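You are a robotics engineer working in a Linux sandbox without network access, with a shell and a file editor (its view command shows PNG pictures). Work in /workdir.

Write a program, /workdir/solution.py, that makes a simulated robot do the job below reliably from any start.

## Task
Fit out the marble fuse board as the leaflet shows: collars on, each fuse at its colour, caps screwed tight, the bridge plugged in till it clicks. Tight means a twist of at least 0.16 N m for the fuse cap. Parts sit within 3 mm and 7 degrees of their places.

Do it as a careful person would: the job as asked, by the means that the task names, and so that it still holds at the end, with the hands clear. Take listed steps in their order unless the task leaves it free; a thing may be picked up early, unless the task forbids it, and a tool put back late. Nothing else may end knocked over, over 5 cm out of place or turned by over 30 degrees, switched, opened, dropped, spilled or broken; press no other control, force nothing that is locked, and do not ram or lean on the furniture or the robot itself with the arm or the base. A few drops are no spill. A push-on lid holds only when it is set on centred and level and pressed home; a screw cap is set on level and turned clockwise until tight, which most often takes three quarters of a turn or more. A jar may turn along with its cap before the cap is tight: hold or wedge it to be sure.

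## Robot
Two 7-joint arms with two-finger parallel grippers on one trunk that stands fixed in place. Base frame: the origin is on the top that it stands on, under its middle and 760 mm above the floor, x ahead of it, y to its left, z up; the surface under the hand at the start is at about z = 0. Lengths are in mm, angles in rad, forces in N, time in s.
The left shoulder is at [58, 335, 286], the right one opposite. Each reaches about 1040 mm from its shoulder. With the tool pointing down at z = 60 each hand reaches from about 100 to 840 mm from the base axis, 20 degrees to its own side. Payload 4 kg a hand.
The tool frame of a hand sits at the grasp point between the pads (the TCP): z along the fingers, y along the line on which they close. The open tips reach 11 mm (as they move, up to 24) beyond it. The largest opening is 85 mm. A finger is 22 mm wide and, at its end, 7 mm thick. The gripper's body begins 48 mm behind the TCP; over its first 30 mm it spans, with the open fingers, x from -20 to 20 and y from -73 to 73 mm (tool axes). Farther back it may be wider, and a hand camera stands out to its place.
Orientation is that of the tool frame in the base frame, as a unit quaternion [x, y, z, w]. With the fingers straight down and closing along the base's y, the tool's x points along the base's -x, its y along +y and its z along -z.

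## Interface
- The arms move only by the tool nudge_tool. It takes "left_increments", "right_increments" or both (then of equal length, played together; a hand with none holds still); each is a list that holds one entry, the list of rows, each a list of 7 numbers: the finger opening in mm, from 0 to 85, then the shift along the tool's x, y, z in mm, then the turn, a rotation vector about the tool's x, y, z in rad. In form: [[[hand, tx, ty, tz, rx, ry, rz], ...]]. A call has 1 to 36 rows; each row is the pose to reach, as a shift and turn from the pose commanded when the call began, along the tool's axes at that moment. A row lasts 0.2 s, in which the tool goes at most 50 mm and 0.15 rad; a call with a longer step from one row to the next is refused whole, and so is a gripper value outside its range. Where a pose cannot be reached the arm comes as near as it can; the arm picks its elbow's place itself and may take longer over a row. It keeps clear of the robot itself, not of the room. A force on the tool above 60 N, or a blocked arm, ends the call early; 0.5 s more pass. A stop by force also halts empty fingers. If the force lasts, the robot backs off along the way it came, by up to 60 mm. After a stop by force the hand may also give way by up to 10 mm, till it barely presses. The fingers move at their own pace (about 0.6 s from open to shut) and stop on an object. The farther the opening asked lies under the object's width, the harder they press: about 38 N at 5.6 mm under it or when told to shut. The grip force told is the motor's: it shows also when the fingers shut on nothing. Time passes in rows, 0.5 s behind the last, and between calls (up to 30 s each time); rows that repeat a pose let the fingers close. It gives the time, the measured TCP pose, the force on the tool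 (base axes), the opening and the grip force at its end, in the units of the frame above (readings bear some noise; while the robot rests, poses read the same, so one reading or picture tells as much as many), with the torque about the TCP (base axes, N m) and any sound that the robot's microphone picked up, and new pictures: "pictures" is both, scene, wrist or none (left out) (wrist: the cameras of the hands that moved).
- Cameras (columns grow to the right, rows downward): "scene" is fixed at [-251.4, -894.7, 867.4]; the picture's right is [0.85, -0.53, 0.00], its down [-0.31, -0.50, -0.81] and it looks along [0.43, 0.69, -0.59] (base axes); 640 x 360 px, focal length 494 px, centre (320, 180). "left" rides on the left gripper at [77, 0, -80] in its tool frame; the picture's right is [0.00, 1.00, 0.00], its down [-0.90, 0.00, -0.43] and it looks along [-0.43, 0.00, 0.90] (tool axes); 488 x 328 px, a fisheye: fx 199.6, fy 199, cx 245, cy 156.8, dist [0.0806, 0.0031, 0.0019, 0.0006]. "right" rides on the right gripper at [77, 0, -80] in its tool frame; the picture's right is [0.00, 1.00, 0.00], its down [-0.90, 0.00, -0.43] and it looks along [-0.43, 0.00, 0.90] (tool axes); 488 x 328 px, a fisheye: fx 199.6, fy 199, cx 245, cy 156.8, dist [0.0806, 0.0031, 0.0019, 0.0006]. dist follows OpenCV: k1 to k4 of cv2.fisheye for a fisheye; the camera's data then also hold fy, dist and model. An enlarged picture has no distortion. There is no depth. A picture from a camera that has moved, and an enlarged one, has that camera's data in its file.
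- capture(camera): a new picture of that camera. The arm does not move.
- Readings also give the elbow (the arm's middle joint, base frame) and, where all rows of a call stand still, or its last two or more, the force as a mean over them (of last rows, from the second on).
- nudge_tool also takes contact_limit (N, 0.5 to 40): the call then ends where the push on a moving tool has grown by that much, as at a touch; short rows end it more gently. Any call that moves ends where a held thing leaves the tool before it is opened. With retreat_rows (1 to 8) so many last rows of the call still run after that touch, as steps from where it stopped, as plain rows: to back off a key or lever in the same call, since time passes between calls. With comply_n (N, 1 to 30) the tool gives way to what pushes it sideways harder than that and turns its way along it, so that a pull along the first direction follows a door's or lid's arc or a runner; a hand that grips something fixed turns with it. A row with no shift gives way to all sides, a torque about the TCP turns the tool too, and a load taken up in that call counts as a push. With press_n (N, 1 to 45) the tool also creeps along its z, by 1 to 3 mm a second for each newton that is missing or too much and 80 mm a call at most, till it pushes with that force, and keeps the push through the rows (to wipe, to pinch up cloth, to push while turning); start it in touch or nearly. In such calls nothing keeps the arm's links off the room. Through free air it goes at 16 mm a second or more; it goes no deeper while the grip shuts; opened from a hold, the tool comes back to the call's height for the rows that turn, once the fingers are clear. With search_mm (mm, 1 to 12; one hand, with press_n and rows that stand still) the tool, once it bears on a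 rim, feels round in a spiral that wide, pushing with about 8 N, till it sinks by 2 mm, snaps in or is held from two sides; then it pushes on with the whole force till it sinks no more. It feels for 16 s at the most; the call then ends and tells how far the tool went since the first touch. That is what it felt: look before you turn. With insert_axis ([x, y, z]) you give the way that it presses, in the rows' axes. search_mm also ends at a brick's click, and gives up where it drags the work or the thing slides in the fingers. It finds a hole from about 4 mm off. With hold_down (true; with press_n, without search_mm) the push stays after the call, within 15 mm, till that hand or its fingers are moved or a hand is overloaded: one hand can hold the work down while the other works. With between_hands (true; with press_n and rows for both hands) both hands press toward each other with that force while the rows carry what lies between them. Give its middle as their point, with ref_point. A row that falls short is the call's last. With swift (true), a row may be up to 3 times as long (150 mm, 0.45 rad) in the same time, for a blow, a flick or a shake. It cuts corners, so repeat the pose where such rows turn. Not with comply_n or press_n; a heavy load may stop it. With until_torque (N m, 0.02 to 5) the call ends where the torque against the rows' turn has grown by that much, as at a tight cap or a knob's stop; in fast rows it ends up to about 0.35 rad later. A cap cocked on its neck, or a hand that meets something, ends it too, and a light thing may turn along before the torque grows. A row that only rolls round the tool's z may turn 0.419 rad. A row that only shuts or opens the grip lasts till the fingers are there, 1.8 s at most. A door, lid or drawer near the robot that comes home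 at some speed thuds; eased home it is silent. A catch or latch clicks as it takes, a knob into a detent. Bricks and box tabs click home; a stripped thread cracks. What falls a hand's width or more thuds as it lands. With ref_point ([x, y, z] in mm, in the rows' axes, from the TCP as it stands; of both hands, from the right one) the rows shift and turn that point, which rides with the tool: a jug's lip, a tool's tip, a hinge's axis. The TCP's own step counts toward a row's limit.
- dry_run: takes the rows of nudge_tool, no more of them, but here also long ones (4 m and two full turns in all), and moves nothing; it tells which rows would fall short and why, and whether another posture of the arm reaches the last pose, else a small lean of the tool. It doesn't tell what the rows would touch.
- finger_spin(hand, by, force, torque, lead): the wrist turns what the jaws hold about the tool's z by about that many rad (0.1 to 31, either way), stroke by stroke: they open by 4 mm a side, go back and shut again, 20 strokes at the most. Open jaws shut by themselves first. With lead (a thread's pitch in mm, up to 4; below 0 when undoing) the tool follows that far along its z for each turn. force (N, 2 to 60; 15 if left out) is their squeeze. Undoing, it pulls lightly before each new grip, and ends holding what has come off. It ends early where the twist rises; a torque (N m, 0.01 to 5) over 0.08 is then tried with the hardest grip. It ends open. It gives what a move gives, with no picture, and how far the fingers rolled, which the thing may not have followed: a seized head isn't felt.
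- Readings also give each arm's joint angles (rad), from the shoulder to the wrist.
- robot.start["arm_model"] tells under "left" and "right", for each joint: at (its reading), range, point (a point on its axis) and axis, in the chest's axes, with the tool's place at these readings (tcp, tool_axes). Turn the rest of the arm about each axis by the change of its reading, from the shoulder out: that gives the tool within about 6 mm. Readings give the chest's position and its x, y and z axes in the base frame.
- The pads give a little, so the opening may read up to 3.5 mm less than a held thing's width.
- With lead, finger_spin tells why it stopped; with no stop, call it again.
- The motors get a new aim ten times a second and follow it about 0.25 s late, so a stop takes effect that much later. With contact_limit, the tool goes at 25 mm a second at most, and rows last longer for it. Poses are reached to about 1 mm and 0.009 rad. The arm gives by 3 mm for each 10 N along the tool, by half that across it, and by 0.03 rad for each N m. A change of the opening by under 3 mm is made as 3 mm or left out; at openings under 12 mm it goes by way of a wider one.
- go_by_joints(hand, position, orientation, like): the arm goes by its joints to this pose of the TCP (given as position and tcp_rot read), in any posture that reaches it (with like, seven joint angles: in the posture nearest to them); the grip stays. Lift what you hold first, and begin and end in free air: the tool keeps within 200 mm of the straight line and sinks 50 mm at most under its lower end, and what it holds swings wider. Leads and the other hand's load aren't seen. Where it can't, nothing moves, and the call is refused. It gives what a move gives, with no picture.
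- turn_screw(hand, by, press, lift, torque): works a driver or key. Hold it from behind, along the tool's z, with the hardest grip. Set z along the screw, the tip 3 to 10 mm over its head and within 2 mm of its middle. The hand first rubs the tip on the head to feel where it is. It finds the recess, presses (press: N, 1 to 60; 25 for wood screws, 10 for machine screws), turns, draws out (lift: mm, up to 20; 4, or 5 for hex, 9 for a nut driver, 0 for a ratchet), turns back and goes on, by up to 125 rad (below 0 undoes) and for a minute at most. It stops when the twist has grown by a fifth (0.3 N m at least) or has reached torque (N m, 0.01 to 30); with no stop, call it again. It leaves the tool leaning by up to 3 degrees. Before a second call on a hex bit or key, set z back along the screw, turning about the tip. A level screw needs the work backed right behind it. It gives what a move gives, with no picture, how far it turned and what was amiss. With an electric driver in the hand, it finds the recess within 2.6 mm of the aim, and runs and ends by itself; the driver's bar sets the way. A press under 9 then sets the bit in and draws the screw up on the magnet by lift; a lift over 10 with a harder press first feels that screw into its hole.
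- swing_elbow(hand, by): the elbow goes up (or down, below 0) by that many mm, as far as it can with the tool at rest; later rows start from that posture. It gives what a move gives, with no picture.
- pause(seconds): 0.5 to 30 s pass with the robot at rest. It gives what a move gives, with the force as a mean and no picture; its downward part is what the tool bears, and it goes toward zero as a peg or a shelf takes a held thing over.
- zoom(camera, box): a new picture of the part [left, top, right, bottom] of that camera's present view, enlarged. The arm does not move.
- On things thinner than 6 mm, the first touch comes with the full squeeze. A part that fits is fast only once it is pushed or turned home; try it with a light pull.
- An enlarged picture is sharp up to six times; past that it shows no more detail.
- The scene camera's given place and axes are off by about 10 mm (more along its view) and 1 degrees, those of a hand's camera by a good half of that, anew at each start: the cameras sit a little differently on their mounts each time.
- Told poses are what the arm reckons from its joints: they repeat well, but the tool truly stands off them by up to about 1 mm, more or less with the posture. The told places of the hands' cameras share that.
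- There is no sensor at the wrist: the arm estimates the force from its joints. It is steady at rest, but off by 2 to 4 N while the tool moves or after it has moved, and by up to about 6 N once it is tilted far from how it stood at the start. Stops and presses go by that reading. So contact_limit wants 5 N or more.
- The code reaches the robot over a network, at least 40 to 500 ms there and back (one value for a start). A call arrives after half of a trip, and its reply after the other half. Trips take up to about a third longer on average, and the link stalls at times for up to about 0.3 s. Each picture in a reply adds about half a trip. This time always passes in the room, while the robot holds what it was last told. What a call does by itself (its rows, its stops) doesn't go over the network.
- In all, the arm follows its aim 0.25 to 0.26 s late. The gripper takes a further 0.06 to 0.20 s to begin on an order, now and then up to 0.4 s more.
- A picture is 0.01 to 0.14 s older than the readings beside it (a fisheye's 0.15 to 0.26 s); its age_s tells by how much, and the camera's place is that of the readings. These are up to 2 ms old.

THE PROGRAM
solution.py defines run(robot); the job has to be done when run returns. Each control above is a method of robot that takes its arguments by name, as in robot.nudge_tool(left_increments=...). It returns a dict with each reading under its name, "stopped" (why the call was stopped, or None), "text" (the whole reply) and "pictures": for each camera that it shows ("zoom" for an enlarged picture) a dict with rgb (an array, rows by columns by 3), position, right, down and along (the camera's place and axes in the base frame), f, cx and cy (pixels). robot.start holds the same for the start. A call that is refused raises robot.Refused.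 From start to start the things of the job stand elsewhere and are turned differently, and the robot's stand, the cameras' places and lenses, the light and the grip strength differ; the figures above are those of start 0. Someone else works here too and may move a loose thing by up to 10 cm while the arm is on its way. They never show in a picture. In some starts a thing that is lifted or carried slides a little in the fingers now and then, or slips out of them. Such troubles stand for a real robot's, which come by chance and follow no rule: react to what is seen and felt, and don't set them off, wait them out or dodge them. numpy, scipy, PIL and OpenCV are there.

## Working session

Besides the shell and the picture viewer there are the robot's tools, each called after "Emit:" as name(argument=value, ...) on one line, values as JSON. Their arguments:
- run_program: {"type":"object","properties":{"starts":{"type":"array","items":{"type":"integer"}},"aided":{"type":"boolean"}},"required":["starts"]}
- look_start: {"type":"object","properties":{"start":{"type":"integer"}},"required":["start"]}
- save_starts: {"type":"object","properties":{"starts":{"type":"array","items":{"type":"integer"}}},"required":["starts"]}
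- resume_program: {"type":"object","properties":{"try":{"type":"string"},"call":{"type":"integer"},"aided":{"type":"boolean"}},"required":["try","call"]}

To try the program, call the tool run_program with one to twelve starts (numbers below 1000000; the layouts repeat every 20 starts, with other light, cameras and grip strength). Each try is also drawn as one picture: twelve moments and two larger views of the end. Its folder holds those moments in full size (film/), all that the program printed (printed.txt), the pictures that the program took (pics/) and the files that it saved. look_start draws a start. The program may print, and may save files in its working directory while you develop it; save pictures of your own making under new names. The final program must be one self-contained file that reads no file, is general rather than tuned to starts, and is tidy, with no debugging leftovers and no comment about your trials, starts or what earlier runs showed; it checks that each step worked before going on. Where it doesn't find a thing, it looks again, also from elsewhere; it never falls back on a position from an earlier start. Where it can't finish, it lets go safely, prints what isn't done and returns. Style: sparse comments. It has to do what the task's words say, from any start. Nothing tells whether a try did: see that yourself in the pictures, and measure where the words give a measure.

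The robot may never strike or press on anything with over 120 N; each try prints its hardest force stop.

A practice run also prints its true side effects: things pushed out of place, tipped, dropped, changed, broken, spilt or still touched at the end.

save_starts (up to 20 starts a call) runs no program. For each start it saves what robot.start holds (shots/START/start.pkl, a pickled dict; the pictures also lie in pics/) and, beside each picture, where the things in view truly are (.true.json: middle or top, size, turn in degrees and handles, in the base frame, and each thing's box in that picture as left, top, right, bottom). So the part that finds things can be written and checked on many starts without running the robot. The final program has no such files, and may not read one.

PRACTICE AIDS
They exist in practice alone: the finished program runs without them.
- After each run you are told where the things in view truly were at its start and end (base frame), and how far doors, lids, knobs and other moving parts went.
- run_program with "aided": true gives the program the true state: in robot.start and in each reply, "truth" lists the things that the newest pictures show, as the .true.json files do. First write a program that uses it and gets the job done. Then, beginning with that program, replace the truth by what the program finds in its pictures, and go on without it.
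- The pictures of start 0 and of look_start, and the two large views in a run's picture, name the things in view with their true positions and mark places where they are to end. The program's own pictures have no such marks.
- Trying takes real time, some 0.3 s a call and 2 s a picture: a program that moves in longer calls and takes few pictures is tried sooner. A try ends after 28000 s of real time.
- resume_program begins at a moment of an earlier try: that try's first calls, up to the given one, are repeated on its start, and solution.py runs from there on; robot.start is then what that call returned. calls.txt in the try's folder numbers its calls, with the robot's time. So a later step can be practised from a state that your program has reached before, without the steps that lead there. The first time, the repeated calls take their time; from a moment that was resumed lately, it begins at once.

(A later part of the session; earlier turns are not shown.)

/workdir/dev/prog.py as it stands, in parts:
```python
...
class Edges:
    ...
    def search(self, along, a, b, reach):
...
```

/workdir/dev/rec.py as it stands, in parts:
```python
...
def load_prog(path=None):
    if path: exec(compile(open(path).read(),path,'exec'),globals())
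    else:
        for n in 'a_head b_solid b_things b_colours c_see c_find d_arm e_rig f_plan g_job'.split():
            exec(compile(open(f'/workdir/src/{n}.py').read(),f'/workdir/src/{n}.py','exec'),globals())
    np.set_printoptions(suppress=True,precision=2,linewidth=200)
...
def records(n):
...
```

Emit:
run_program(starts=[223,238,224,229,242,245,246,248,250,251,256,257], aided=true)

```text
start 223: the program ran to its end; ended at 791 s after 266 calls; force stops 0; side effects: none; picture: runs/013_start223/film.png
truly, at the start (base frame, mm): marble fuse board middle [352.0, -17.0, 30.0], turned 85.0 degrees; socket collar middle [271.0, 325.0, 19.0], turned 25.0 degrees; green fuse middle [416.0, 211.0, 11.0], turned 92.0 degrees; socket collar middle [275.0, 240.0, 19.0], turned -90.0 degrees; red fuse middle [350.0, 165.0, 35.0], turned -90.0 degrees; socket collar middle [275.0, 165.0, 19.0], turned -90.0 degrees; blue fuse middle [350.0, 315.0, 35.0], turned -90.0 degrees; two pin bridge middle [350.0, -355.0, 33.0], turned -90.0 degrees; fuse cap middle [271.0, -238.0, 28.0], turned 47.0 degrees; fuse cap middle [332.0, -298.0, 28.0], turned 4.0 degrees; fuse cap middle [248.0, -382.0, 28.0], turned -179.0 degrees; fuse board leaflet middle [630.0, -332.0, 133.0], turned -81.0 degrees; coffee mill crank middle [650.0, -14.0, 237.0], turned to 0.0 degrees (shut 0.0, open 360.0); fuse rack middle [310.0, 240.0, 16.0], turned -90.0 degrees; nutcracker lever middle [653.0, 398.0, 200.0], turned to 100.0 degrees (shut 0.0, open 100.0); cap board middle [310.0, -280.0, 13.0], turned -90.0 degrees
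truly, at the end (base frame, mm): marble fuse board middle [352.0, -17.0, 30.0], turned 85.0 degrees; socket collar middle [360.0, -86.0, 45.0], turned -91.0 degrees; green fuse middle [359.0, -85.0, 53.0], turned 142.0 degrees; socket collar middle [365.0, -18.0, 45.0], turned -44.0 degrees; red fuse middle [365.0, -18.0, 53.0], turned -113.0 degrees; socket collar middle [372.0, 49.0, 45.0], turned -67.0 degrees; blue fuse middle [372.0, 50.0, 53.0], turned -163.0 degrees; two pin bridge middle [309.0, 53.0, 45.0], turned 85.0 degrees; fuse cap middle [372.0, 49.0, 66.0], turned 49.0 degrees; fuse cap middle [359.0, -86.0, 66.0], turned 60.0 degrees; fuse cap middle [366.0, -18.0, 66.0], turned 170.0 degrees; crisper box middle [475.0, 556.0, 86.0], turned -90.0 degrees
truly, parts that move: coffee mill crank turns from 0 (shut) to 360 (open) degrees: 0 at the start, 0 to 0 on the way, 0 at the end; nutcracker lever turns from 0 (shut) to 100 (open) degrees: 100 at the start, 100 to 100 on the way, 100 at the end
The fuse board is fitted out.
sim time 790 real 4019

start 238: the program ran to its end; ended at 735 s after 282 calls; force stops 0; side effects: none; picture: runs/013_start238/film.png
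truly, at the start (base frame, mm): marble fuse board middle [316.0, 48.0, 30.0], turned -87.0 degrees; socket collar middle [275.0, 365.0, 19.0], turned -90.0 degrees; green fuse middle [410.0, 312.0, 11.0], turned -91.0 degrees; socket collar middle [275.0, 290.0, 19.0], turned -90.0 degrees; red fuse middle [350.0, 215.0, 35.0], turned -90.0 degrees; socket collar middle [275.0, 215.0, 19.0], turned -90.0 degrees; blue fuse middle [350.0, 365.0, 35.0], turned -90.0 degrees; two pin bridge middle [344.0, -338.0, 33.0], turned -91.0 degrees; fuse cap middle [321.0, -178.0, 28.0], turned 130.0 degrees; fuse cap middle [312.0, -273.0, 28.0], turned -143.0 degrees; fuse cap middle [290.0, -351.0, 28.0], turned 47.0 degrees; nutcracker lever middle [653.0, 448.0, 200.0], turned to 100.0 degrees (shut 0.0, open 100.0); coffee mill crank middle [650.0, 36.0, 237.0], turned to 0.0 degrees (shut 0.0, open 360.0); fuse board leaflet middle [640.0, -284.0, 133.0], turned -83.0 degrees; nutcracker middle [513.0, 448.0, 29.0], turned -90.0 degrees; cap board middle [305.0, -263.0, 13.0], turned -91.0 degrees
truly, at the end (base frame, mm): marble fuse board middle [315.0, 48.0, 30.0], turned -88.0 degrees; socket collar middle [304.0, -21.0, 45.0], turned -167.0 degrees; green fuse middle [298.0, 115.0, 53.0], turned -30.0 degrees; socket collar middle [298.0, 115.0, 45.0], turned -117.0 degrees; red fuse middle [301.0, 47.0, 53.0], turned -130.0 degrees; socket collar middle [301.0, 47.0, 45.0], turned -101.0 degrees; blue fuse middle [304.0, -20.0, 53.0], turned -93.0 degrees; two pin bridge middle [367.0, -16.0, 45.0], turned 92.0 degrees; fuse cap middle [301.0, 47.0, 66.0], turned 146.0 degrees; fuse cap middle [304.0, -21.0, 66.0], turned -111.0 degrees; fuse cap middle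 [298.0, 115.0, 66.0], turned 70.0 degrees; crisper box middle [475.0, 606.0, 86.0], turned -90.0 degrees
truly, parts that move: nutcracker lever turns from 0 (shut) to 100 (open) degrees: 100 at the start, 100 to 100 on the way, 100 at the end; coffee mill crank turns from 0 (shut) to 360 (open) degrees: 0 at the start, 0 to 0 on the way, 0 at the end
The fuse board is fitted out.
sim time 735 real 3622

start 224: the program ran to its end; ended at 780 s after 284 calls; force stops 0; side effects: none; picture: runs/013_start224/film.png
truly, at the start (base frame, mm): marble fuse board middle [211.0, 20.0, 30.0], turned -96.0 degrees; socket collar middle [176.0, 402.0, 19.0], turned -177.0 degrees; green fuse middle [250.0, 290.0, 35.0], turned -90.0 degrees; socket collar middle [175.0, 290.0, 19.0], turned -90.0 degrees; red fuse middle [250.0, 215.0, 35.0], turned -90.0 degrees; socket collar middle [175.0, 215.0, 19.0], turned -90.0 degrees; blue fuse middle [206.0, 345.0, 35.0], turned 43.0 degrees; two pin bridge middle [213.0, -288.0, 19.0], turned -13.0 degrees; fuse cap middle [175.0, -155.0, 28.0], turned -90.0 degrees; fuse cap middle [139.0, -243.0, 28.0], turned 30.0 degrees; fuse cap middle [198.0, -400.0, 18.0], turned 48.0 degrees; nutcracker lever middle [553.0, 448.0, 200.0], turned to 100.0 degrees (shut 0.0, open 100.0); coffee mill crank middle [550.0, 36.0, 237.0], turned to 0.0 degrees (shut 0.0, open 360.0); nutcracker middle [413.0, 448.0, 29.0], turned -90.0 degrees; fuse rack middle [210.0, 290.0, 16.0], turned -90.0 degrees; crisper box middle [375.0, 606.0, 86.0], turned -90.0 degrees
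truly, at the end (base frame, mm): marble fuse board middle [211.0, 20.0, 30.0], turned -96.0 degrees; socket collar middle [203.0, 89.0, 45.0], turned -109.0 degrees; green fuse middle [204.0, 89.0, 53.0], turned -62.0 degrees; socket collar middle [198.0, 22.0, 45.0], turned -95.0 degrees; red fuse middle [197.0, 21.0, 53.0], turned -52.0 degrees; socket collar middle [190.0, -47.0, 45.0], turned -39.0 degrees; blue fuse middle [191.0, -46.0, 53.0], turned 85.0 degrees; two pin bridge middle [253.0, -51.0, 45.0], turned -96.0 degrees; fuse cap middle [197.0, 21.0, 66.0], turned -34.0 degrees; fuse cap middle [190.0, -46.0, 66.0], turned -4.0 degrees; fuse cap middle [204.0, 89.0, 66.0], turned 61.0 degrees; crisper box middle [375.0, 606.0, 86.0], turned -90.0 degrees; nutcracker lever middle [553.0, 448.0, 200.0], turned to 100.0 degrees (shut 0.0, open 100.0)
truly, parts that move: nutcracker lever turns from 0 (shut) to 100 (open) degrees: 100 at the start, 100 to 100 on the way, 100 at the end; coffee mill crank turns from 0 (shut) to 360 (open) degrees: 0 at the start, 0 to 0 on the way, 0 at the end
The fuse board is fitted out.
sim time 780 real 4047

start 229: the program ran to its end; ended at 871 s after 289 calls; force stops 0; side effects: none; picture: runs/013_start229/film.png
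truly, at the start (base frame, mm): marble fuse board middle [352.0, 29.0, 30.0], turned 57.0 degrees; socket collar middle [275.0, 431.0, 9.0], turned -37.0 degrees; green fuse middle [350.0, 290.0, 35.0], turned -90.0 degrees; socket collar middle [239.0, 314.0, 19.0], turned -137.0 degrees; red fuse middle [350.0, 215.0, 35.0], turned -90.0 degrees; socket collar middle [275.0, 215.0, 19.0], turned -90.0 degrees; blue fuse middle [350.0, 365.0, 35.0], turned -90.0 degrees; two pin bridge middle [318.0, -367.0, 9.0], turned -90.0 degrees; fuse cap middle [300.0, -157.0, 28.0], turned -172.0 degrees; fuse cap middle [243.0, -222.0, 28.0], turned -38.0 degrees; fuse cap middle [207.0, -410.0, 18.0], turned -7.0 degrees; nutcracker lever middle [652.0, 448.0, 200.0], turned to 100.0 degrees (shut 0.0, open 100.0); coffee mill crank middle [650.0, 36.0, 237.0], turned to 0.0 degrees (shut 0.0, open 360.0); fuse rack middle [310.0, 290.0, 16.0], turned -90.0 degrees; fuse board leaflet middle [636.0, -269.0, 133.0], turned -91.0 degrees; cap board middle [310.0, -230.0, 13.0], turned -90.0 degrees
truly, at the end (base frame, mm): marble fuse board middle [352.0, 29.0, 30.0], turned 56.0 degrees; socket collar middle [364.0, 21.0, 45.0], turned 75.0 degrees; green fuse middle [326.0, -36.0, 53.0], turned -172.0 degrees; socket collar middle [326.0, -36.0, 45.0], turned -115.0 degrees; red fuse middle [364.0, 21.0, 53.0], turned -81.0 degrees; socket collar middle [402.0, 77.0, 45.0], turned -47.0 degrees; blue fuse middle [402.0, 77.0, 53.0], turned -173.0 degrees; two pin bridge middle [348.0, 111.0, 45.0], turned 56.0 degrees; fuse cap middle [364.0, 21.0, 66.0], turned -122.0 degrees; fuse cap middle [326.0, -36.0, 66.0], turned -75.0 degrees; fuse cap middle [401.0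, 78.0, 66.0], turned 48.0 degrees; crisper box middle [475.0, 606.0, 86.0], turned -90.0 degrees
truly, parts that move: nutcracker lever turns from 0 (shut) to 100 (open) degrees: 100 at the start, 100 to 100 on the way, 100 at the end; coffee mill crank turns from 0 (shut) to 360 (open) degrees: 0 at the start, 0 to 0 on the way, 0 at the end
The fuse board is fitted out.
sim time 871 real 4005

start 242: the program ran to its end; ended at 1057 s after 355 calls; force stops 0; side effects: none; picture: runs/013_start242/film.png
truly, at the start (base frame, mm): marble fuse board middle [281.0, 25.0, 30.0], turned 80.0 degrees; socket collar middle [225.0, 365.0, 19.0], turned -90.0 degrees; green fuse middle [300.0, 290.0, 35.0], turned -90.0 degrees; socket collar middle [225.0, 290.0, 19.0], turned -90.0 degrees; red fuse middle [300.0, 215.0, 35.0], turned -90.0 degrees; socket collar middle [202.0, 219.0, 19.0], turned 12.0 degrees; blue fuse middle [300.0, 365.0, 35.0], turned -90.0 degrees; two pin bridge middle [284.0, -376.0, 9.0], turned 78.0 degrees; fuse cap middle [194.0, -206.0, 28.0], turned 162.0 degrees; fuse cap middle [268.0, -233.0, 28.0], turned 36.0 degrees; fuse cap middle [209.0, -427.0, 18.0], turned -50.0 degrees; nutcracker lever middle [603.0, 448.0, 200.0], turned to 100.0 degrees (shut 0.0, open 100.0); coffee mill crank middle [600.0, 36.0, 237.0], turned to 0.0 degrees (shut 0.0, open 360.0); nutcracker middle [463.0, 448.0, 29.0], turned -90.0 degrees; crisper box middle [425.0, 606.0, 86.0], turned -90.0 degrees; fuse board leaflet middle [597.0, -159.0, 133.0], turned -87.0 degrees
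truly, at the end (base frame, mm): marble fuse board middle [281.0, 26.0, 30.0], turned 79.0 degrees; socket collar middle [282.0, -44.0, 45.0], turned -61.0 degrees; green fuse middle [282.0, -43.0, 53.0], turned -71.0 degrees; socket collar middle [294.0, 23.0, 45.0], turned -63.0 degrees; red fuse middle [295.0, 23.0, 53.0], turned -131.0 degrees; socket collar middle [307.0, 90.0, 45.0], turned 56.0 degrees; blue fuse middle [307.0, 90.0, 53.0], turned -75.0 degrees; two pin bridge middle [245.0, 100.0, 45.0], turned 80.0 degrees; fuse cap middle [294.0, 23.0, 66.0], turned 13.0 degrees; fuse cap middle [282.0, -44.0, 66.0], turned 76.0 degrees; fuse cap middle [307.0, 90.0, 66.0], turned 155.0 degrees; crisper box middle [425.0, 606.0, 86.0], turned -90.0 degrees; nutcracker lever middle [603.0, 448.0, 200.0], turned to 100.0 degrees (shut 0.0, open 100.0)
truly, parts that move: nutcracker lever turns from 0 (shut) to 100 (open) degrees: 100 at the start, 100 to 100 on the way, 100 at the end; coffee mill crank turns from 0 (shut) to 360 (open) degrees: 0 at the start, 0 to 0 on the way, 0 at the end
collar on the green socket: the fingers did not close on the part
cap on the red socket: the part slipped out of the fingers
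The fuse board is fitted out.
sim time 1056 real 5289

start 245: the program ran to its end; ended at 736 s after 270 calls; force stops 0; side effects: none; picture: runs/013_start245/film.png
truly, at the start (base frame, mm): marble fuse board middle [329.0, 50.0, 30.0], turned -8.0 degrees; socket collar middle [300.0, 370.0, 19.0], turned -5.0 degrees; green fuse middle [350.0, 290.0, 35.0], turned -90.0 degrees; socket collar middle [275.0, 290.0, 19.0], turned -90.0 degrees; red fuse middle [350.0, 215.0, 35.0], turned -90.0 degrees; socket collar middle [299.0, 218.0, 19.0], turned 180.0 degrees; blue fuse middle [350.0, 365.0, 35.0], turned -90.0 degrees; two pin bridge middle [368.0, -374.0, 9.0], turned -173.0 degrees; fuse cap middle [249.0, -129.0, 28.0], turned -163.0 degrees; fuse cap middle [326.0, -227.0, 28.0], turned 162.0 degrees; fuse cap middle [317.0, -305.0, 28.0], turned 134.0 degrees; nutcracker lever middle [653.0, 448.0, 200.0], turned to 100.0 degrees (shut 0.0, open 100.0); fuse rack middle [310.0, 290.0, 16.0], turned -90.0 degrees; nutcracker middle [513.0, 448.0, 29.0], turned -90.0 degrees; coffee mill crank middle [650.0, 36.0, 237.0], turned to 0.0 degrees (shut 0.0, open 360.0); crisper box middle [475.0, 606.0, 86.0], turned -90.0 degrees
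truly, at the end (base frame, mm): marble fuse board middle [328.0, 50.0, 30.0], turned -7.0 degrees; socket collar middle [326.0, 36.0, 45.0], turned 4.0 degrees; green fuse middle [258.0, 45.0, 53.0], turned -126.0 degrees; socket collar middle [259.0, 44.0, 45.0], turned -83.0 degrees; red fuse middle [326.0, 36.0, 53.0], turned -78.0 degrees; socket collar middle [393.0, 27.0, 45.0], turned 50.0 degrees; blue fuse middle [394.0, 27.0, 53.0], turned -171.0 degrees; two pin bridge middle [399.0, 90.0, 45.0], turned -7.0 degrees; fuse cap middle [393.0, 27.0, 66.0], turned -140.0 degrees; fuse cap middle [326.0, 36.0, 66.0], turned 177.0 degrees; fuse cap middle [258.0, 45.0, 66.0], turned 127.0 degrees; crisper box middle [475.0, 606.0, 86.0], turned -90.0 degrees
truly, parts that move: nutcracker lever turns from 0 (shut) to 100 (open) degrees: 100 at the start, 100 to 100 on the way, 100 at the end; coffee mill crank turns from 0 (shut) to 360 (open) degrees: 0 at the start, 0 to 0 on the way, 0 at the end
The fuse board is fitted out.
sim time 736 real 3764

start 246: the program ran to its end; ended at 738 s after 295 calls; force stops 0; side effects: none; picture: runs/013_start246/film.png
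truly, at the start (base frame, mm): marble fuse board middle [354.0, 23.0, 30.0], turned -178.0 degrees; socket collar middle [275.0, 365.0, 19.0], turned -90.0 degrees; green fuse middle [350.0, 290.0, 35.0], turned -90.0 degrees; socket collar middle [275.0, 290.0, 19.0], turned -90.0 degrees; red fuse middle [350.0, 215.0, 35.0], turned -90.0 degrees; socket collar middle [275.0, 215.0, 19.0], turned -90.0 degrees; blue fuse middle [350.0, 365.0, 35.0], turned -90.0 degrees; two pin bridge middle [316.0, -379.0, 13.0], turned 135.0 degrees; fuse cap middle [294.0, -153.0, 28.0], turned 124.0 degrees; fuse cap middle [272.0, -238.0, 28.0], turned -92.0 degrees; fuse cap middle [247.0, -329.0, 28.0], turned 180.0 degrees; coffee mill crank middle [650.0, 36.0, 237.0], turned to 0.0 degrees (shut 0.0, open 360.0); fuse rack middle [310.0, 290.0, 16.0], turned -90.0 degrees; cap board middle [307.0, -239.0, 13.0], turned -92.0 degrees; fuse board leaflet middle [635.0, -319.0, 133.0], turned -91.0 degrees; nutcracker lever middle [652.0, 448.0, 200.0], turned to 100.0 degrees (shut 0.0, open 100.0)
truly, at the end (base frame, mm): marble fuse board middle [354.0, 23.0, 30.0], turned -178.0 degrees; socket collar middle [353.0, 37.0, 45.0], turned -76.0 degrees; green fuse middle [421.0, 40.0, 53.0], turned -132.0 degrees; socket collar middle [421.0, 40.0, 45.0], turned -144.0 degrees; red fuse middle [354.0, 37.0, 53.0], turned -116.0 degrees; socket collar middle [285.0, 35.0, 45.0], turned -67.0 degrees; blue fuse middle [286.0, 35.0, 53.0], turned -173.0 degrees; two pin bridge middle [290.0, -28.0, 45.0], turned -177.0 degrees; fuse cap middle [285.0, 35.0, 66.0], turned 94.0 degrees; fuse cap middle [353.0, 37.0, 66.0], turned -1.0 degrees; fuse cap middle [421.0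, 40.0, 66.0], turned -84.0 degrees; crisper box middle [475.0, 606.0, 86.0], turned -90.0 degrees
truly, parts that move: coffee mill crank turns from 0 (shut) to 360 (open) degrees: 0 at the start, 0 to 0 on the way, 0 at the end; nutcracker lever turns from 0 (shut) to 100 (open) degrees: 100 at the start, 100 to 100 on the way, 100 at the end
cap on the blue socket: the fingers did not close on the part
The fuse board is fitted out.
sim time 738 real 3604

start 248: the program ran to its end; ended at 742 s after 283 calls; force stops 0; side effects: none; picture: runs/013_start248/film.png
truly, at the start (base frame, mm): marble fuse board middle [303.0, 37.0, 30.0], turned 72.0 degrees; socket collar middle [200.0, 436.0, 9.0], turned -155.0 degrees; green fuse middle [300.0, 290.0, 35.0], turned -90.0 degrees; socket collar middle [210.0, 281.0, 19.0], turned 5.0 degrees; red fuse middle [300.0, 215.0, 35.0], turned -90.0 degrees; socket collar middle [225.0, 215.0, 19.0], turned -90.0 degrees; blue fuse middle [300.0, 365.0, 35.0], turned -90.0 degrees; two pin bridge middle [303.0, -361.0, 15.0], turned 106.0 degrees; fuse cap middle [273.0, -139.0, 28.0], turned -67.0 degrees; fuse cap middle [280.0, -232.0, 28.0], turned 76.0 degrees; fuse cap middle [190.0, -322.0, 28.0], turned -89.0 degrees; nutcracker lever middle [602.0, 448.0, 200.0], turned to 100.0 degrees (shut 0.0, open 100.0); coffee mill crank middle [600.0, 36.0, 237.0], turned to 0.0 degrees (shut 0.0, open 360.0); nutcracker middle [463.0, 448.0, 29.0], turned -90.0 degrees; crisper box middle [425.0, 606.0, 86.0], turned -90.0 degrees; fuse board leaflet middle [603.0, -272.0, 133.0], turned -95.0 degrees
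truly, at the end (base frame, mm): marble fuse board middle [303.0, 37.0, 30.0], turned 72.0 degrees; socket collar middle [337.0, 98.0, 45.0], turned -154.0 degrees; green fuse middle [294.0, -32.0, 53.0], turned -118.0 degrees; socket collar middle [296.0, -32.0, 45.0], turned -89.0 degrees; red fuse middle [316.0, 33.0, 53.0], turned -113.0 degrees; socket collar middle [317.0, 32.0, 45.0], turned -63.0 degrees; blue fuse middle [338.0, 97.0, 53.0], turned -78.0 degrees; two pin bridge middle [277.0, 115.0, 45.0], turned 72.0 degrees; fuse cap middle [337.0, 98.0, 66.0], turned -18.0 degrees; fuse cap middle [316.0, 33.0, 66.0], turned 142.0 degrees; fuse cap middle [295.0, -32.0, 66.0], turned -124.0 degrees; crisper box middle [425.0, 606.0, 86.0], turned -90.0 degrees; nutcracker lever middle [602.0, 448.0, 200.0], turned to 100.0 degrees (shut 0.0, open 100.0)
truly, parts that move: nutcracker lever turns from 0 (shut) to 100 (open) degrees: 100 at the start, 100 to 100 on the way, 100 at the end; coffee mill crank turns from 0 (shut) to 360 (open) degrees: 0 at the start, 0 to 0 on the way, 0 at the end
The fuse board is fitted out.
sim time 742 real 3535

start 250: the program ran to its end; ended at 686 s after 263 calls; force stops 0; side effects: none; picture: runs/013_start250/film.png
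truly, at the start (base frame, mm): marble fuse board middle [309.0, -25.0, 30.0], turned -97.0 degrees; socket collar middle [240.0, 337.0, 19.0], turned 162.0 degrees; green fuse middle [350.0, 240.0, 35.0], turned -90.0 degrees; socket collar middle [275.0, 256.0, 19.0], turned 22.0 degrees; red fuse middle [350.0, 165.0, 35.0], turned -90.0 degrees; socket collar middle [296.0, 134.0, 19.0], turned -6.0 degrees; blue fuse middle [350.0, 315.0, 35.0], turned -90.0 degrees; two pin bridge middle [354.0, -407.0, 15.0], turned 88.0 degrees; fuse cap middle [272.0, -187.0, 28.0], turned -78.0 degrees; fuse cap middle [312.0, -278.0, 28.0], turned 47.0 degrees; fuse cap middle [241.0, -361.0, 28.0], turned 38.0 degrees; coffee mill crank middle [650.0, -14.0, 237.0], turned to 0.0 degrees (shut 0.0, open 360.0); cap board middle [310.0, -280.0, 13.0], turned -90.0 degrees; fuse board leaflet middle [635.0, -338.0, 133.0], turned -93.0 degrees; nutcracker lever middle [652.0, 398.0, 200.0], turned to 100.0 degrees (shut 0.0, open 100.0); fuse rack middle [310.0, 240.0, 16.0], turned -90.0 degrees
truly, at the end (base frame, mm): marble fuse board middle [309.0, -24.0, 30.0], turned -97.0 degrees; socket collar middle [295.0, -23.0, 45.0], turned 158.0 degrees; green fuse middle [303.0, 45.0, 53.0], turned -97.0 degrees; socket collar middle [304.0, 45.0, 45.0], turned 29.0 degrees; red fuse middle [295.0, -22.0, 53.0], turned -128.0 degrees; socket collar middle [287.0, -91.0, 45.0], turned -34.0 degrees; blue fuse middle [288.0, -91.0, 53.0], turned -173.0 degrees; two pin bridge middle [350.0, -96.0, 45.0], turned 83.0 degrees; fuse cap middle [287.0, -90.0, 66.0], turned -71.0 degrees; fuse cap middle [295.0, -23.0, 66.0], turned 70.0 degrees; fuse cap middle [303.0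, 45.0, 66.0], turned 96.0 degrees; crisper box middle [475.0, 556.0, 86.0], turned -90.0 degrees
truly, parts that move: coffee mill crank turns from 0 (shut) to 360 (open) degrees: 0 at the start, 0 to 0 on the way, 0 at the end; nutcracker lever turns from 0 (shut) to 100 (open) degrees: 100 at the start, 100 to 100 on the way, 100 at the end
The fuse board is fitted out.
sim time 686 real 3470

start 251: the program ran to its end; ended at 806 s after 283 calls; force stops 0; side effects: none; picture: runs/013_start251/film.png
truly, at the start (base frame, mm): marble fuse board middle [350.0, -16.0, 30.0], turned 98.0 degrees; socket collar middle [288.0, 343.0, 19.0], turned -57.0 degrees; green fuse middle [350.0, 240.0, 35.0], turned -90.0 degrees; socket collar middle [275.0, 240.0, 19.0], turned -90.0 degrees; red fuse middle [350.0, 165.0, 35.0], turned -90.0 degrees; socket collar middle [275.0, 165.0, 19.0], turned -90.0 degrees; blue fuse middle [350.0, 315.0, 35.0], turned -90.0 degrees; two pin bridge middle [295.0, -436.0, 9.0], turned 23.0 degrees; fuse cap middle [261.0, -175.0, 28.0], turned -111.0 degrees; fuse cap middle [276.0, -264.0, 28.0], turned -52.0 degrees; fuse cap middle [278.0, -336.0, 28.0], turned 35.0 degrees; nutcracker lever middle [653.0, 398.0, 200.0], turned to 100.0 degrees (shut 0.0, open 100.0); coffee mill crank middle [650.0, -14.0, 237.0], turned to 0.0 degrees (shut 0.0, open 360.0); fuse board leaflet middle [629.0, -359.0, 133.0], turned -94.0 degrees; nutcracker middle [513.0, 398.0, 29.0], turned -90.0 degrees; fuse rack middle [310.0, 240.0, 16.0], turned -90.0 degrees
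truly, at the end (base frame, mm): marble fuse board middle [350.0, -16.0, 30.0], turned 98.0 degrees; socket collar middle [373.0, -81.0, 45.0], turned -136.0 degrees; green fuse middle [373.0, -81.0, 53.0], turned -96.0 degrees; socket collar middle [364.0, -14.0, 45.0], turned -37.0 degrees; red fuse middle [363.0, -14.0, 53.0], turned -94.0 degrees; socket collar middle [355.0, 53.0, 45.0], turned -44.0 degrees; blue fuse middle [355.0, 53.0, 53.0], turned -72.0 degrees; two pin bridge middle [293.0, 43.0, 45.0], turned 97.0 degrees; fuse cap middle [355.0, 53.0, 66.0], turned -41.0 degrees; fuse cap middle [373.0, -82.0, 66.0], turned -89.0 degrees; fuse cap middle [364.0, -14.0, 66.0], turned 85.0 degrees; crisper box middle [475.0, 556.0, 86.0], turned -90.0 degrees
truly, parts that move: nutcracker lever turns from 0 (shut) to 100 (open) degrees: 100 at the start, 100 to 100 on the way, 100 at the end; coffee mill crank turns from 0 (shut) to 360 (open) degrees: 0 at the start, 0 to 0 on the way, 0 at the end
cap on the green socket: the fingers did not close on the part
The fuse board is fitted out.
sim time 806 real 3848

start 256: the program ran to its end; ended at 736 s after 274 calls; force stops 0; side effects: none; picture: runs/013_start256/film.png
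truly, at the start (base frame, mm): marble fuse board middle [259.0, 35.0, 30.0], turned -80.0 degrees; socket collar middle [240.0, 385.0, 19.0], turned -109.0 degrees; green fuse middle [300.0, 290.0, 35.0], turned -90.0 degrees; socket collar middle [225.0, 290.0, 19.0], turned -90.0 degrees; red fuse middle [267.0, 219.0, 35.0], turned -23.0 degrees; socket collar middle [199.0, 212.0, 19.0], turned -176.0 degrees; blue fuse middle [300.0, 365.0, 35.0], turned -90.0 degrees; two pin bridge middle [243.0, -382.0, 9.0], turned -67.0 degrees; fuse cap middle [202.0, -129.0, 28.0], turned -166.0 degrees; fuse cap middle [199.0, -223.0, 28.0], turned 45.0 degrees; fuse cap middle [188.0, -320.0, 28.0], turned -124.0 degrees; coffee mill crank middle [600.0, 36.0, 237.0], turned to 0.0 degrees (shut 0.0, open 360.0); nutcracker lever middle [602.0, 448.0, 200.0], turned to 100.0 degrees (shut 0.0, open 100.0); fuse board leaflet middle [577.0, -263.0, 133.0], turned -96.0 degrees; nutcracker middle [463.0, 448.0, 29.0], turned -90.0 degrees; fuse rack middle [260.0, 290.0, 16.0], turned -90.0 degrees
truly, at the end (base frame, mm): marble fuse board middle [259.0, 36.0, 30.0], turned -80.0 degrees; socket collar middle [234.0, 100.0, 45.0], turned -100.0 degrees; green fuse middle [234.0, 100.0, 53.0], turned -79.0 degrees; socket collar middle [245.0, 33.0, 45.0], turned -114.0 degrees; red fuse middle [246.0, 33.0, 53.0], turned -11.0 degrees; socket collar middle [257.0, -34.0, 45.0], turned 104.0 degrees; blue fuse middle [257.0, -34.0, 53.0], turned -81.0 degrees; two pin bridge middle [319.0, -21.0, 45.0], turned -80.0 degrees; fuse cap middle [257.0, -34.0, 66.0], turned -171.0 degrees; fuse cap middle [246.0, 33.0, 66.0], turned 118.0 degrees; fuse cap middle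 [234.0, 100.0, 66.0], turned -170.0 degrees; crisper box middle [425.0, 606.0, 86.0], turned -90.0 degrees
truly, parts that move: coffee mill crank turns from 0 (shut) to 360 (open) degrees: 0 at the start, 0 to 0 on the way, 0 at the end; nutcracker lever turns from 0 (shut) to 100 (open) degrees: 100 at the start, 100 to 100 on the way, 100 at the end
The fuse board is fitted out.
sim time 736 real 3614

start 257: the program ran to its end; ended at 790 s after 279 calls; force stops 0; side effects: none; picture: runs/013_start257/film.png
truly, at the start (base frame, mm): marble fuse board middle [297.0, -36.0, 30.0], turned 165.0 degrees; socket collar middle [219.0, 346.0, 19.0], turned -40.0 degrees; green fuse middle [300.0, 240.0, 35.0], turned -90.0 degrees; socket collar middle [200.0, 221.0, 19.0], turned 164.0 degrees; red fuse middle [300.0, 165.0, 35.0], turned -90.0 degrees; socket collar middle [227.0, 143.0, 19.0], turned 98.0 degrees; blue fuse middle [300.0, 315.0, 35.0], turned -90.0 degrees; two pin bridge middle [307.0, -451.0, 9.0], turned -95.0 degrees; fuse cap middle [276.0, -238.0, 28.0], turned 176.0 degrees; fuse cap middle [234.0, -316.0, 28.0], turned 30.0 degrees; fuse cap middle [191.0, -387.0, 28.0], turned 121.0 degrees; fuse board leaflet middle [580.0, -302.0, 133.0], turned -98.0 degrees; coffee mill crank middle [600.0, -14.0, 237.0], turned to 0.0 degrees (shut 0.0, open 360.0); nutcracker lever middle [603.0, 398.0, 200.0], turned to 100.0 degrees (shut 0.0, open 100.0); fuse rack middle [260.0, 240.0, 16.0], turned -90.0 degrees; nutcracker middle [463.0, 398.0, 29.0], turned -90.0 degrees
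truly, at the end (base frame, mm): marble fuse board middle [297.0, -36.0, 30.0], turned 165.0 degrees; socket collar middle [367.0, -40.0, 45.0], turned -147.0 degrees; green fuse middle [366.0, -40.0, 53.0], turned -60.0 degrees; socket collar middle [235.0, -5.0, 45.0], turned -164.0 degrees; red fuse middle [301.0, -23.0, 53.0], turned -84.0 degrees; socket collar middle [301.0, -23.0, 45.0], turned 122.0 degrees; blue fuse middle [235.0, -6.0, 53.0], turned -94.0 degrees; two pin bridge middle [221.0, -67.0, 45.0], turned -14.0 degrees; fuse cap middle [235.0, -5.0, 66.0], turned -170.0 degrees; fuse cap middle [366.0, -40.0, 66.0], turned 91.0 degrees; fuse cap middle [301.0, -23.0, 66.0], turned 91.0 degrees; crisper box middle [425.0, 556.0, 86.0], turned -90.0 degrees
truly, parts that move: coffee mill crank turns from 0 (shut) to 360 (open) degrees: 0 at the start, 0 to 0 on the way, 0 at the end; nutcracker lever turns from 0 (shut) to 100 (open) degrees: 100 at the start, 100 to 100 on the way, 100 at the end
The fuse board is fitted out.
sim time 790 real 3803
```

```bash
cd /workdir; cat > dev/moves.py <<'E'
exec(open('/workdir/dev/rec.py').read().split("if __name__")[0]); load_prog()
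# loose things that moved while no hand held them
for n in sys.argv[1:]:
    start,R=records(n); print('==',n); prev={}
    for k,rec in enumerate(R):
        r=rec[2]
        if isinstance(r,str): print(k,'REFUSED',r); continue
        if re.search('heard:.*(crack|thud)',r.get('text','')): print(k,re.findall('heard:.*',r['text']))
        if any(s.startswith('withdraw') for s in rec[3]) and not any(s.startswith('end') for s in rec[3]) and rec[0]=='nudge_tool' and not any(s.startswith('withdraw') for s in R[k-1][3]): print('trouble before',k)
E
python3 dev/moves.py 242 246 251 223 224 229 238 245 248 250 256 257; grep -v "search bridge\|touch hand on \['bridge\|slides" /tmp/m3.txt | cut -c1-170
```

```text
== 242
trouble before 59
== 246
trouble before 209
== 251
trouble before 158
== 223
== 224
== 229
== 238
== 245
== 248
== 250
== 256
== 257
=== layout 0
   [mock 160] moved collar [243. 260.  10.]
collar on the blue socket: the part is not where it was
The fuse board is fitted out.
RESULT True t 768 cpu 70 calls 279 pics 78 byjoints 17 67s {'leaflet': 102, 'mill': 124, 'nut': 29, 'door': 150, 'crisper': 72, 'arms': 103, 'post': 42, '-swivel': -96, '
=== layout 1
   [mock 127] moved collar [261. 368.  10.]
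collar on the red socket: the part is not where it was
   [mock 606] slips out cap
cap on the blue socket: the part slipped out of the fingers
The fuse board is fitted out.
RESULT True t 867 cpu 84 calls 335 pics 93 byjoints 23 68s {'leaflet': 124, 'mill': 105, 'nut': 28, 'door': 147, 'crisper': 25, 'arms': 92, 'post': 74, '-swivel': -99, 'h
=== layout 2
   [mock 128] moved collar [242. 347.  10.]
   [mock 132] touch hand on ['collar'] (array([23.,  2., 17.]), array([ 11., -37.,  17.]), array([-0.38, -0.  , -0.92]))
collar on the green socket: the fingers touched something on the way down
   [mock 337] touch load (array([23.,  2., 17.]), array([ 11., -37.,  17.]), array([-0.38, -0.  , -0.92]))
   [mock 337] let go of collar gap 0 [307.  90.  55.]
   [mock 384] slips out red fuse
red fuse: the part slipped out of the fingers
red fuse: the other hand cannot take the part over
   [mock 430] touch load (array([23.,  2., 17.]), array([ 11., -37.,  17.]), array([-0.38, -0.  , -0.92]))
   [mock 431] let go of red fuse gap 0 [377. 151.  12.]
   [mock 673] slips out cap
cap on the red socket: the part slipped out of the fingers
   [mock 1014] slips out bridge
bridge: the part slipped out of the fingers
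The fuse board is fitted out.
RESULT False t 1143 cpu 153 calls 461 pics 159 byjoints 13 57s {'leaflet': 56, 'mill': 31, 'nut': 26, 'door': 170, 'crisper': 65, 'arms': 98, 'post': 23, '-swivel': -98, 
=== layout 3
   [mock 115] moved collar [250. 398.   0.]
collar on the green socket: the fingers did not close on the part
The fuse board is fitted out.
RESULT True t 729 cpu 67 calls 277 pics 82 byjoints 8 18s {'leaflet': 107, 'mill': 110, 'nut': 21, 'door': 138, 'crisper': 21, 'arms': 128, 'post': 65, '-swivel': -88, 'h
=== layout 4
   [mock 129] moved blue fuse [171. 349.  60.]
collar on the blue socket: the taking hand did not close on the part
   [mock 331] CRASH left hand on ['collar'] [304.  21. 224.]
collar on the blue socket: the arm was stopped: the force on the tool passed its limit
   [mock 332] CRASH left hand on ['collar'] [304.  21. 224.]
collar on the blue socket: the arm was stopped: the force on the tool passed its limit
   [mock 333] CRASH left hand on ['collar'] [304.  21. 224.]
collar on the blue socket: the arm was stopped: the force on the tool passed its limit
   [mock 333] CRASH left hand on ['collar'] [304.  21. 224.]
collar on the blue socket: the arm was stopped: the force on the tool passed its limit
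   [mock 334] CRASH left hand on ['collar'] [304.  21. 224.]
collar on the blue socket: the arm was stopped: the force on the tool passed its limit
   [mock 335] CRASH left hand on ['collar'] [304.  21. 224.]
collar on the blue socket: the arm was stopped: the force on the tool passed its limit
   [mock 336] CRASH left hand on ['collar'] [304.  21. 224.]
collar on the blue socket: the arm was stopped: the force on the tool passed its limit
   [mock 337] CRASH left hand on ['collar'] [304.  21. 224.]
clearing the hands: the arm was stopped: the force on the tool passed its limit
   [mock 338] CRASH left hand on ['collar'] [306.  22. 225.]
clearing the hands: the arm was stopped: the force on the tool passed its limit
   [mock 339] CRASH left hand on ['collar'] [304.  21. 224.]
clearing the hands: the arm was stopped: the force on the tool passed its limit
   [mock 340] CRASH left hand on ['collar'] [306.  22. 225.]
clearing the hands: the arm was stopped: the force on the tool passed its limit
   [mock 341] CRASH right other hand [300. -15. 231.]
clearing the hands: the arm was stopped: the force on the tool passed its limit
Not done: collar on the blue socket, green fuse, red fuse, blue fuse, cap on the green socket, cap on the red socket, cap on the blue socket, bridge
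RESULT False t 341 cpu 64 calls 180 pics 68 byjoints 32 91s {'leaflet': 70, 'mill': 41, 'nut': 25, 'door': 173, 'crisper': 43, 'arms': 35, 'post': 18, '-swivel': -85, 'ha
=== layout 5
   [mock 114] moved collar [303. 376.  10.]
The fuse board is fitted out.
RESULT True t 798 cpu 64 calls 296 pics 78 byjoints 13 44s {'leaflet': 105, 'mill': 81, 'nut': 14, 'door': 171, 'crisper': 58, 'arms': 101, 'post': 35, '-swivel': -102, '
=== layout 6
   [mock 127] moved collar [288. 304.  10.]
   [mock 129] touch hand on ['collar'] (array([-3., 22., 17.]), array([ 11., -37.,  17.]), array([-0.21,  0.01, -0.98]))
collar on the green socket: the fingers touched something on the way down
The fuse board is fitted out.
RESULT True t 772 cpu 65 calls 293 pics 84 byjoints 17 63s {'leaflet': 89, 'mill': 54, 'nut': 29, 'door': 159, 'crisper': 53, 'arms': 103, 'post': 98, 'hands': 6, '-swive
=== layout 7
   [mock 130] moved red fuse [398. 229.   0.]
red fuse: the part is not where it was
The fuse board is fitted out.
RESULT True t 909 cpu 91 calls 336 pics 85 byjoints 37 129s {'leaflet': 103, 'mill': 78, 'nut': 14, 'door': 173, 'crisper': 62, 'arms': 58, 'post': 38, '-swivel': -97, 'h
=== layout 8
   [mock 132] moved collar [254. 235.  10.]
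   [mock 233] slips out green fuse
green fuse: the part slipped out of the fingers
   [mock 514] touch hand on plate (array([ 64., -39.,   9.]), array([  7., -35.,  20.]), array([-0.,  0., -1.]))
   [mock 517] touch hand on plate (array([ 72., -40.,   8.]), array([  7., -26.,  23.]), array([-0.,  0., -1.]))
cap on the red socket: the part does not come free
   [mock 517] let go of cap gap -0 [ 356. -299.   19.]
   [mock 671] touch hand on plate (array([ 66., -58.,   9.]), array([-11., -31.,  20.]), array([ 0.31, -0.  , -0.95]))
   [mock 673] touch hand on plate (array([ 71., -54.,   9.]), array([ -7., -27.,  23.]), array([ 0.31, -0.  , -0.95]))
cap on the blue socket: the part does not come free
   [mock 674] let go of cap gap -0 [ 357. -299.   19.]
   [mock 701] touch hand on plate (array([ 66., -58.,   9.]), array([11., 31., 20.]), array([-0.37,  0.  , -0.93]))
   [mock 703] touch hand on plate (array([ 71., -54.,  10.]), array([ 7., 26., 23.]), array([-0.37,  0.  , -0.93]))
cap on the blue socket: the part does not come free
   [mock 704] let go of cap gap -0 [ 357. -299.   19.]
   [mock 734] touch hand on plate (array([ 67., -58.,   9.]), array([11., 31., 20.]), array([-0.,  0., -1.]))
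   [mock 736] touch hand on plate (array([ 71., -55.,   8.]), array([ 7., 26., 23.]), array([-0.,  0., -1.]))
cap on the blue socket: the part does not come free
   [mock 737] let go of cap gap -0 [ 357. -299.   19.]
   [mock 810] touch hand on plate (array([ 66., -58.,   9.]), array([11., 31., 20.]), array([-0., -0., -1.]))
   [mock 812] touch hand on plate (array([ 71., -55.,   8.]), array([ 7., 26., 23.]), array([-0., -0., -1.]))
cap on the blue socket: the part does not come free
   [mock 813] let go of cap gap -0 [ 357. -299.   19.]
   [mock 864] touch hand on plate (array([ 68., -36.,   9.]), array([ 11., -31.,  20.]), array([-0., -0., -1.]))
   [mock 867] touch hand on plate (array([ 73., -40.,   8.]), array([  7., -26.,  23.]), array([-0., -0., -1.]))
cap on the blue socket: the part does not come free
   [mock 867] let go of cap gap -0 [ 357. -299.   19.]
   [mock 919] touch hand on plate (array([ 68., -36.,   9.]), array([-11.,  31.,  20.]), array([ 0.32,  0.  , -0.95]))
   [mock 922] touch hand on plate (array([ 73., -41.,   9.]), array([-7., 27., 23.]), array([ 0.32,  0.  , -0.95]))
cap on the blue socket: the part does not come free
   [mock 922] let go of cap gap -0 [ 357. -299.   19.]
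The fuse board is fitted out.
RESULT True t 1220 cpu 171 calls 471 pics 128 byjoints 36 113s {'leaflet': 66, 'mill': 23, 'nut': 31, 'door': 128, 'crisper': 30, 'arms': 62, 'post': 37, '-swivel': -114,
=== layout 9
   [mock 122] moved green fuse [417. 270.  50.]
   [mock 811] slips out bridge
bridge: the part slipped out of the fingers
The fuse board is fitted out.
RESULT True t 915 cpu 88 calls 354 pics 96 byjoints 18 61s {'leaflet': 69, 'mill': 57, 'nut': 14, 'door': 160, 'crisper': 30, 'arms': 103, 'post': 41, '-swivel': -106, 'h
=== layout 10
   [mock 129] moved collar [274. 283.  10.]
   [mock 131] touch hand on ['collar'] (array([19.,  2., 17.]), array([ 11., -37.,  17.]), array([-0.21,  0.  , -0.98]))
collar on the green socket: the fingers touched something on the way down
The fuse board is fitted out.
RESULT True t 783 cpu 61 calls 303 pics 86 byjoints 19 65s {'leaflet': 112, 'mill': 138, 'nut': 31, 'door': 136, 'crisper': 42, 'arms': 45, 'post': 46, '-swivel': -76, 'h
=== layout 11
   [mock 105] moved collar [202. 276.   0.]
collar on the green socket: the fingers did not close on the part
The fuse board is fitted out.
RESULT True t 861 cpu 76 calls 337 pics 88 byjoints 14 26s {'leaflet': 99, 'mill': 98, 'nut': 11, 'door': 159, 'crisper': 20, 'arms': 90, 'post': 45, '-swivel': -96, 'han
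=== layout 12
   [mock 120] moved green fuse [266. 168.  60.]
   [mock 169] touch hand on board (array([ 18., -33.,  36.]), array([ -7., -25.,  21.]), array([ 0.51,  0.  , -0.86]))
   [mock 214] slips out collar
collar on the blue socket: the part slipped out of the fingers
green fuse: the part is not where it was
The fuse board is fitted out.
RESULT True t 1011 cpu 91 calls 405 pics 106 byjoints 38 96s {'leaflet': 31, 'mill': 33, 'nut': 17, 'door': 172, 'crisper': 48, 'arms': 89, 'post': 44, '-swivel': -98, 'h
=== layout 13
   [mock 134] moved collar [239. 343.  10.]
   [mock 137] touch hand on ['collar'] (array([20., 12., 18.]), array([  7., -41.,  17.]), array([-0.38,  0.  , -0.92]))
collar on the green socket: the fingers touched something on the way down
blue fuse: the other hand cannot take the part over
   [mock 355] touch load (array([20., 12., 18.]), array([  7., -41.,  17.]), array([-0.38,  0.  , -0.92]))
   [mock 356] let go of blue fuse gap 0 [437. 315.  28.]
The fuse board is fitted out.
RESULT True t 896 cpu 97 calls 343 pics 88 byjoints 27 79s {'leaflet': 83, 'mill': 69, 'nut': 26, 'door': 168, 'crisper': 26, 'arms': 71, 'post': 53, '-swivel': -103, 'ha
=== layout 14
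   [mock 227] moved green fuse [339. 159.  50.]
green fuse: the part is not where it was
The fuse board is fitted out.
RESULT True t 1000 cpu 89 calls 375 pics 85 byjoints 76 217s {'leaflet': 121, 'mill': 90, 'nut': 28, 'door': 130, 'crisper': 26, 'arms': 53, 'post': 32, '-swivel': -76, '
=== layout 15
   [mock 114] moved collar [306. 296.  35.]
   [mock 121] touch hand on ['collar'] (array([12., 21.,  5.]), array([-11., -58., -16.]), array([-0.21,  0.  , -0.98]))
collar on the blue socket: the taking hand did not close on the part
   [mock 211] CRASH right other hand [301. -21. 227.]
collar on the blue socket: the arm was stopped: the force on the tool passed its limit
   [mock 212] CRASH right other hand [301. -21. 227.]
collar on the blue socket: the arm was stopped: the force on the tool passed its limit
   [mock 213] CRASH right other hand [301. -21. 227.]
collar on the blue socket: the arm was stopped: the force on the tool passed its limit
   [mock 214] CRASH right other hand [301. -21. 227.]
collar on the blue socket: the arm was stopped: the force on the tool passed its limit
   [mock 215] CRASH right other hand [301. -21. 227.]
collar on the blue socket: the arm was stopped: the force on the tool passed its limit
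   [mock 215] CRASH right other hand [301. -21. 227.]
collar on the blue socket: the arm was stopped: the force on the tool passed its limit
   [mock 216] CRASH right other hand [301. -21. 227.]
collar on the blue socket: the arm was stopped: the force on the tool passed its limit
   [mock 217] CRASH right other hand [301. -21. 227.]
clearing the hands: the arm was stopped: the force on the tool passed its limit
   [mock 219] CRASH right other hand [306. -20. 228.]
clearing the hands: the arm was stopped: the force on the tool passed its limit
   [mock 220] CRASH right other hand [301. -21. 227.]
clearing the hands: the arm was stopped: the force on the tool passed its limit
Not done: collar on the blue socket, green fuse, red fuse, blue fuse, cap on the green socket, cap on the red socket, cap on the blue socket, bridge
RESULT False t 235 cpu 57 calls 124 pics 42 byjoints 8 20s {'leaflet': 163, 'mill': 114, 'nut': 48, 'door': 173, 'crisper': 60, 'arms': 96, 'post': 115, '-swivel': -106, 
=== layout 16
   [mock 121] moved collar [233. 346.  10.]
   [mock 127] touch hand on ['collar'] (array([14., 15., 18.]), array([  7., -41.,  17.]), array([-0.38,  0.  , -0.92]))
collar on the green socket: the fingers touched something on the way down
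   [mock 164] slips out collar
collar on the green socket: the part slipped out of the fingers
   [mock 336] CRASH left hand on ['collar'] [303.  18. 236.]
collar on the blue socket: the arm was stopped: the force on the tool passed its limit
   [mock 337] CRASH left hand on ['collar'] [301.  16. 234.]
collar on the blue socket: the arm was stopped: the force on the tool passed its limit
   [mock 337] CRASH left hand on ['collar'] [301.  16. 234.]
collar on the blue socket: the arm was stopped: the force on the tool passed its limit
   [mock 338] CRASH left hand on ['collar'] [301.  16. 234.]
collar on the blue socket: the arm was stopped: the force on the tool passed its limit
   [mock 339] CRASH left hand on ['collar'] [301.  16. 234.]
collar on the blue socket: the arm was stopped: the force on the tool passed its limit
   [mock 340] CRASH left hand on ['collar'] [301.  16. 234.]
collar on the blue socket: the arm was stopped: the force on the tool passed its limit
   [mock 341] CRASH left hand on ['collar'] [301.  16. 234.]
collar on the blue socket: the arm was stopped: the force on the tool passed its limit
   [mock 342] CRASH left hand on ['collar'] [301.  16. 234.]
collar on the blue socket: the arm was stopped: the force on the tool passed its limit
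   [mock 343] CRASH left hand on ['collar'] [301.  16. 234.]
clearing the hands: the arm was stopped: the force on the tool passed its limit
   [mock 344] CRASH left hand on ['collar'] [303.  18. 232.]
clearing the hands: the arm was stopped: the force on the tool passed its limit
   [mock 345] CRASH left hand on ['collar'] [301.  16. 234.]
clearing the hands: the arm was stopped: the force on the tool passed its limit
   [mock 346] CRASH left hand on ['collar'] [303.  18. 232.]
clearing the hands: the arm was stopped: the force on the tool passed its limit
   [mock 347] CRASH right other hand [309. -14. 236.]
clearing the hands: the arm was stopped: the force on the tool passed its limit
Not done: collar on the blue socket, green fuse, red fuse, blue fuse, cap on the green socket, cap on the red socket, cap on the blue socket, bridge
RESULT False t 347 cpu 91 calls 195 pics 88 byjoints 13 44s {'leaflet': 122, 'mill': 106, 'nut': 61, 'door': 173, 'crisper': 51, 'arms': 91, 'post': 6, '-swivel': -75, 'h
=== layout 17
   [mock 117] moved collar [212. 401.   0.]
collar on the green socket: the part is not where it was
   [mock 310] slips out blue fuse
blue fuse: the part slipped out of the fingers
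The fuse board is fitted out.
RESULT True t 823 cpu 91 calls 315 pics 87 byjoints 30 83s {'leaflet': 72, 'mill': 69, 'nut': 18, 'door': 173, 'crisper': 19, 'arms': 103, 'post': 19, '-swivel': -95, 'ha
=== layout 18
   [mock 141] touch hand on ['collar'] (array([-0., 24.,  1.]), array([11., 41., -9.]), array([-0.21,  0.  , -0.98]))
collar on the green socket: the fingers touched something on the way down
   [mock 160] moved collar [285. 310.  35.]
   [mock 166] touch hand on ['collar'] (array([-18.,  16.,   0.]), array([-15., -46., -16.]), array([ 0.29,  0.  , -0.96]))
The fuse board is fitted out.
RESULT True t 968 cpu 104 calls 366 pics 113 byjoints 18 68s {'leaflet': 82, 'mill': 68, 'nut': 25, 'door': 156, 'crisper': 49, 'arms': 90, 'post': 81, '-swivel': -103, '
=== layout 19
   [mock 127] moved collar [215. 303.  10.]
The fuse board is fitted out.
RESULT True t 787 cpu 56 calls 286 pics 72 byjoints 30 106s {'leaflet': 89, 'mill': 95, 'nut': 19, 'door': 152, 'crisper': 38, 'arms': 92, 'post': 42, '-swivel': -97, 'ha
```

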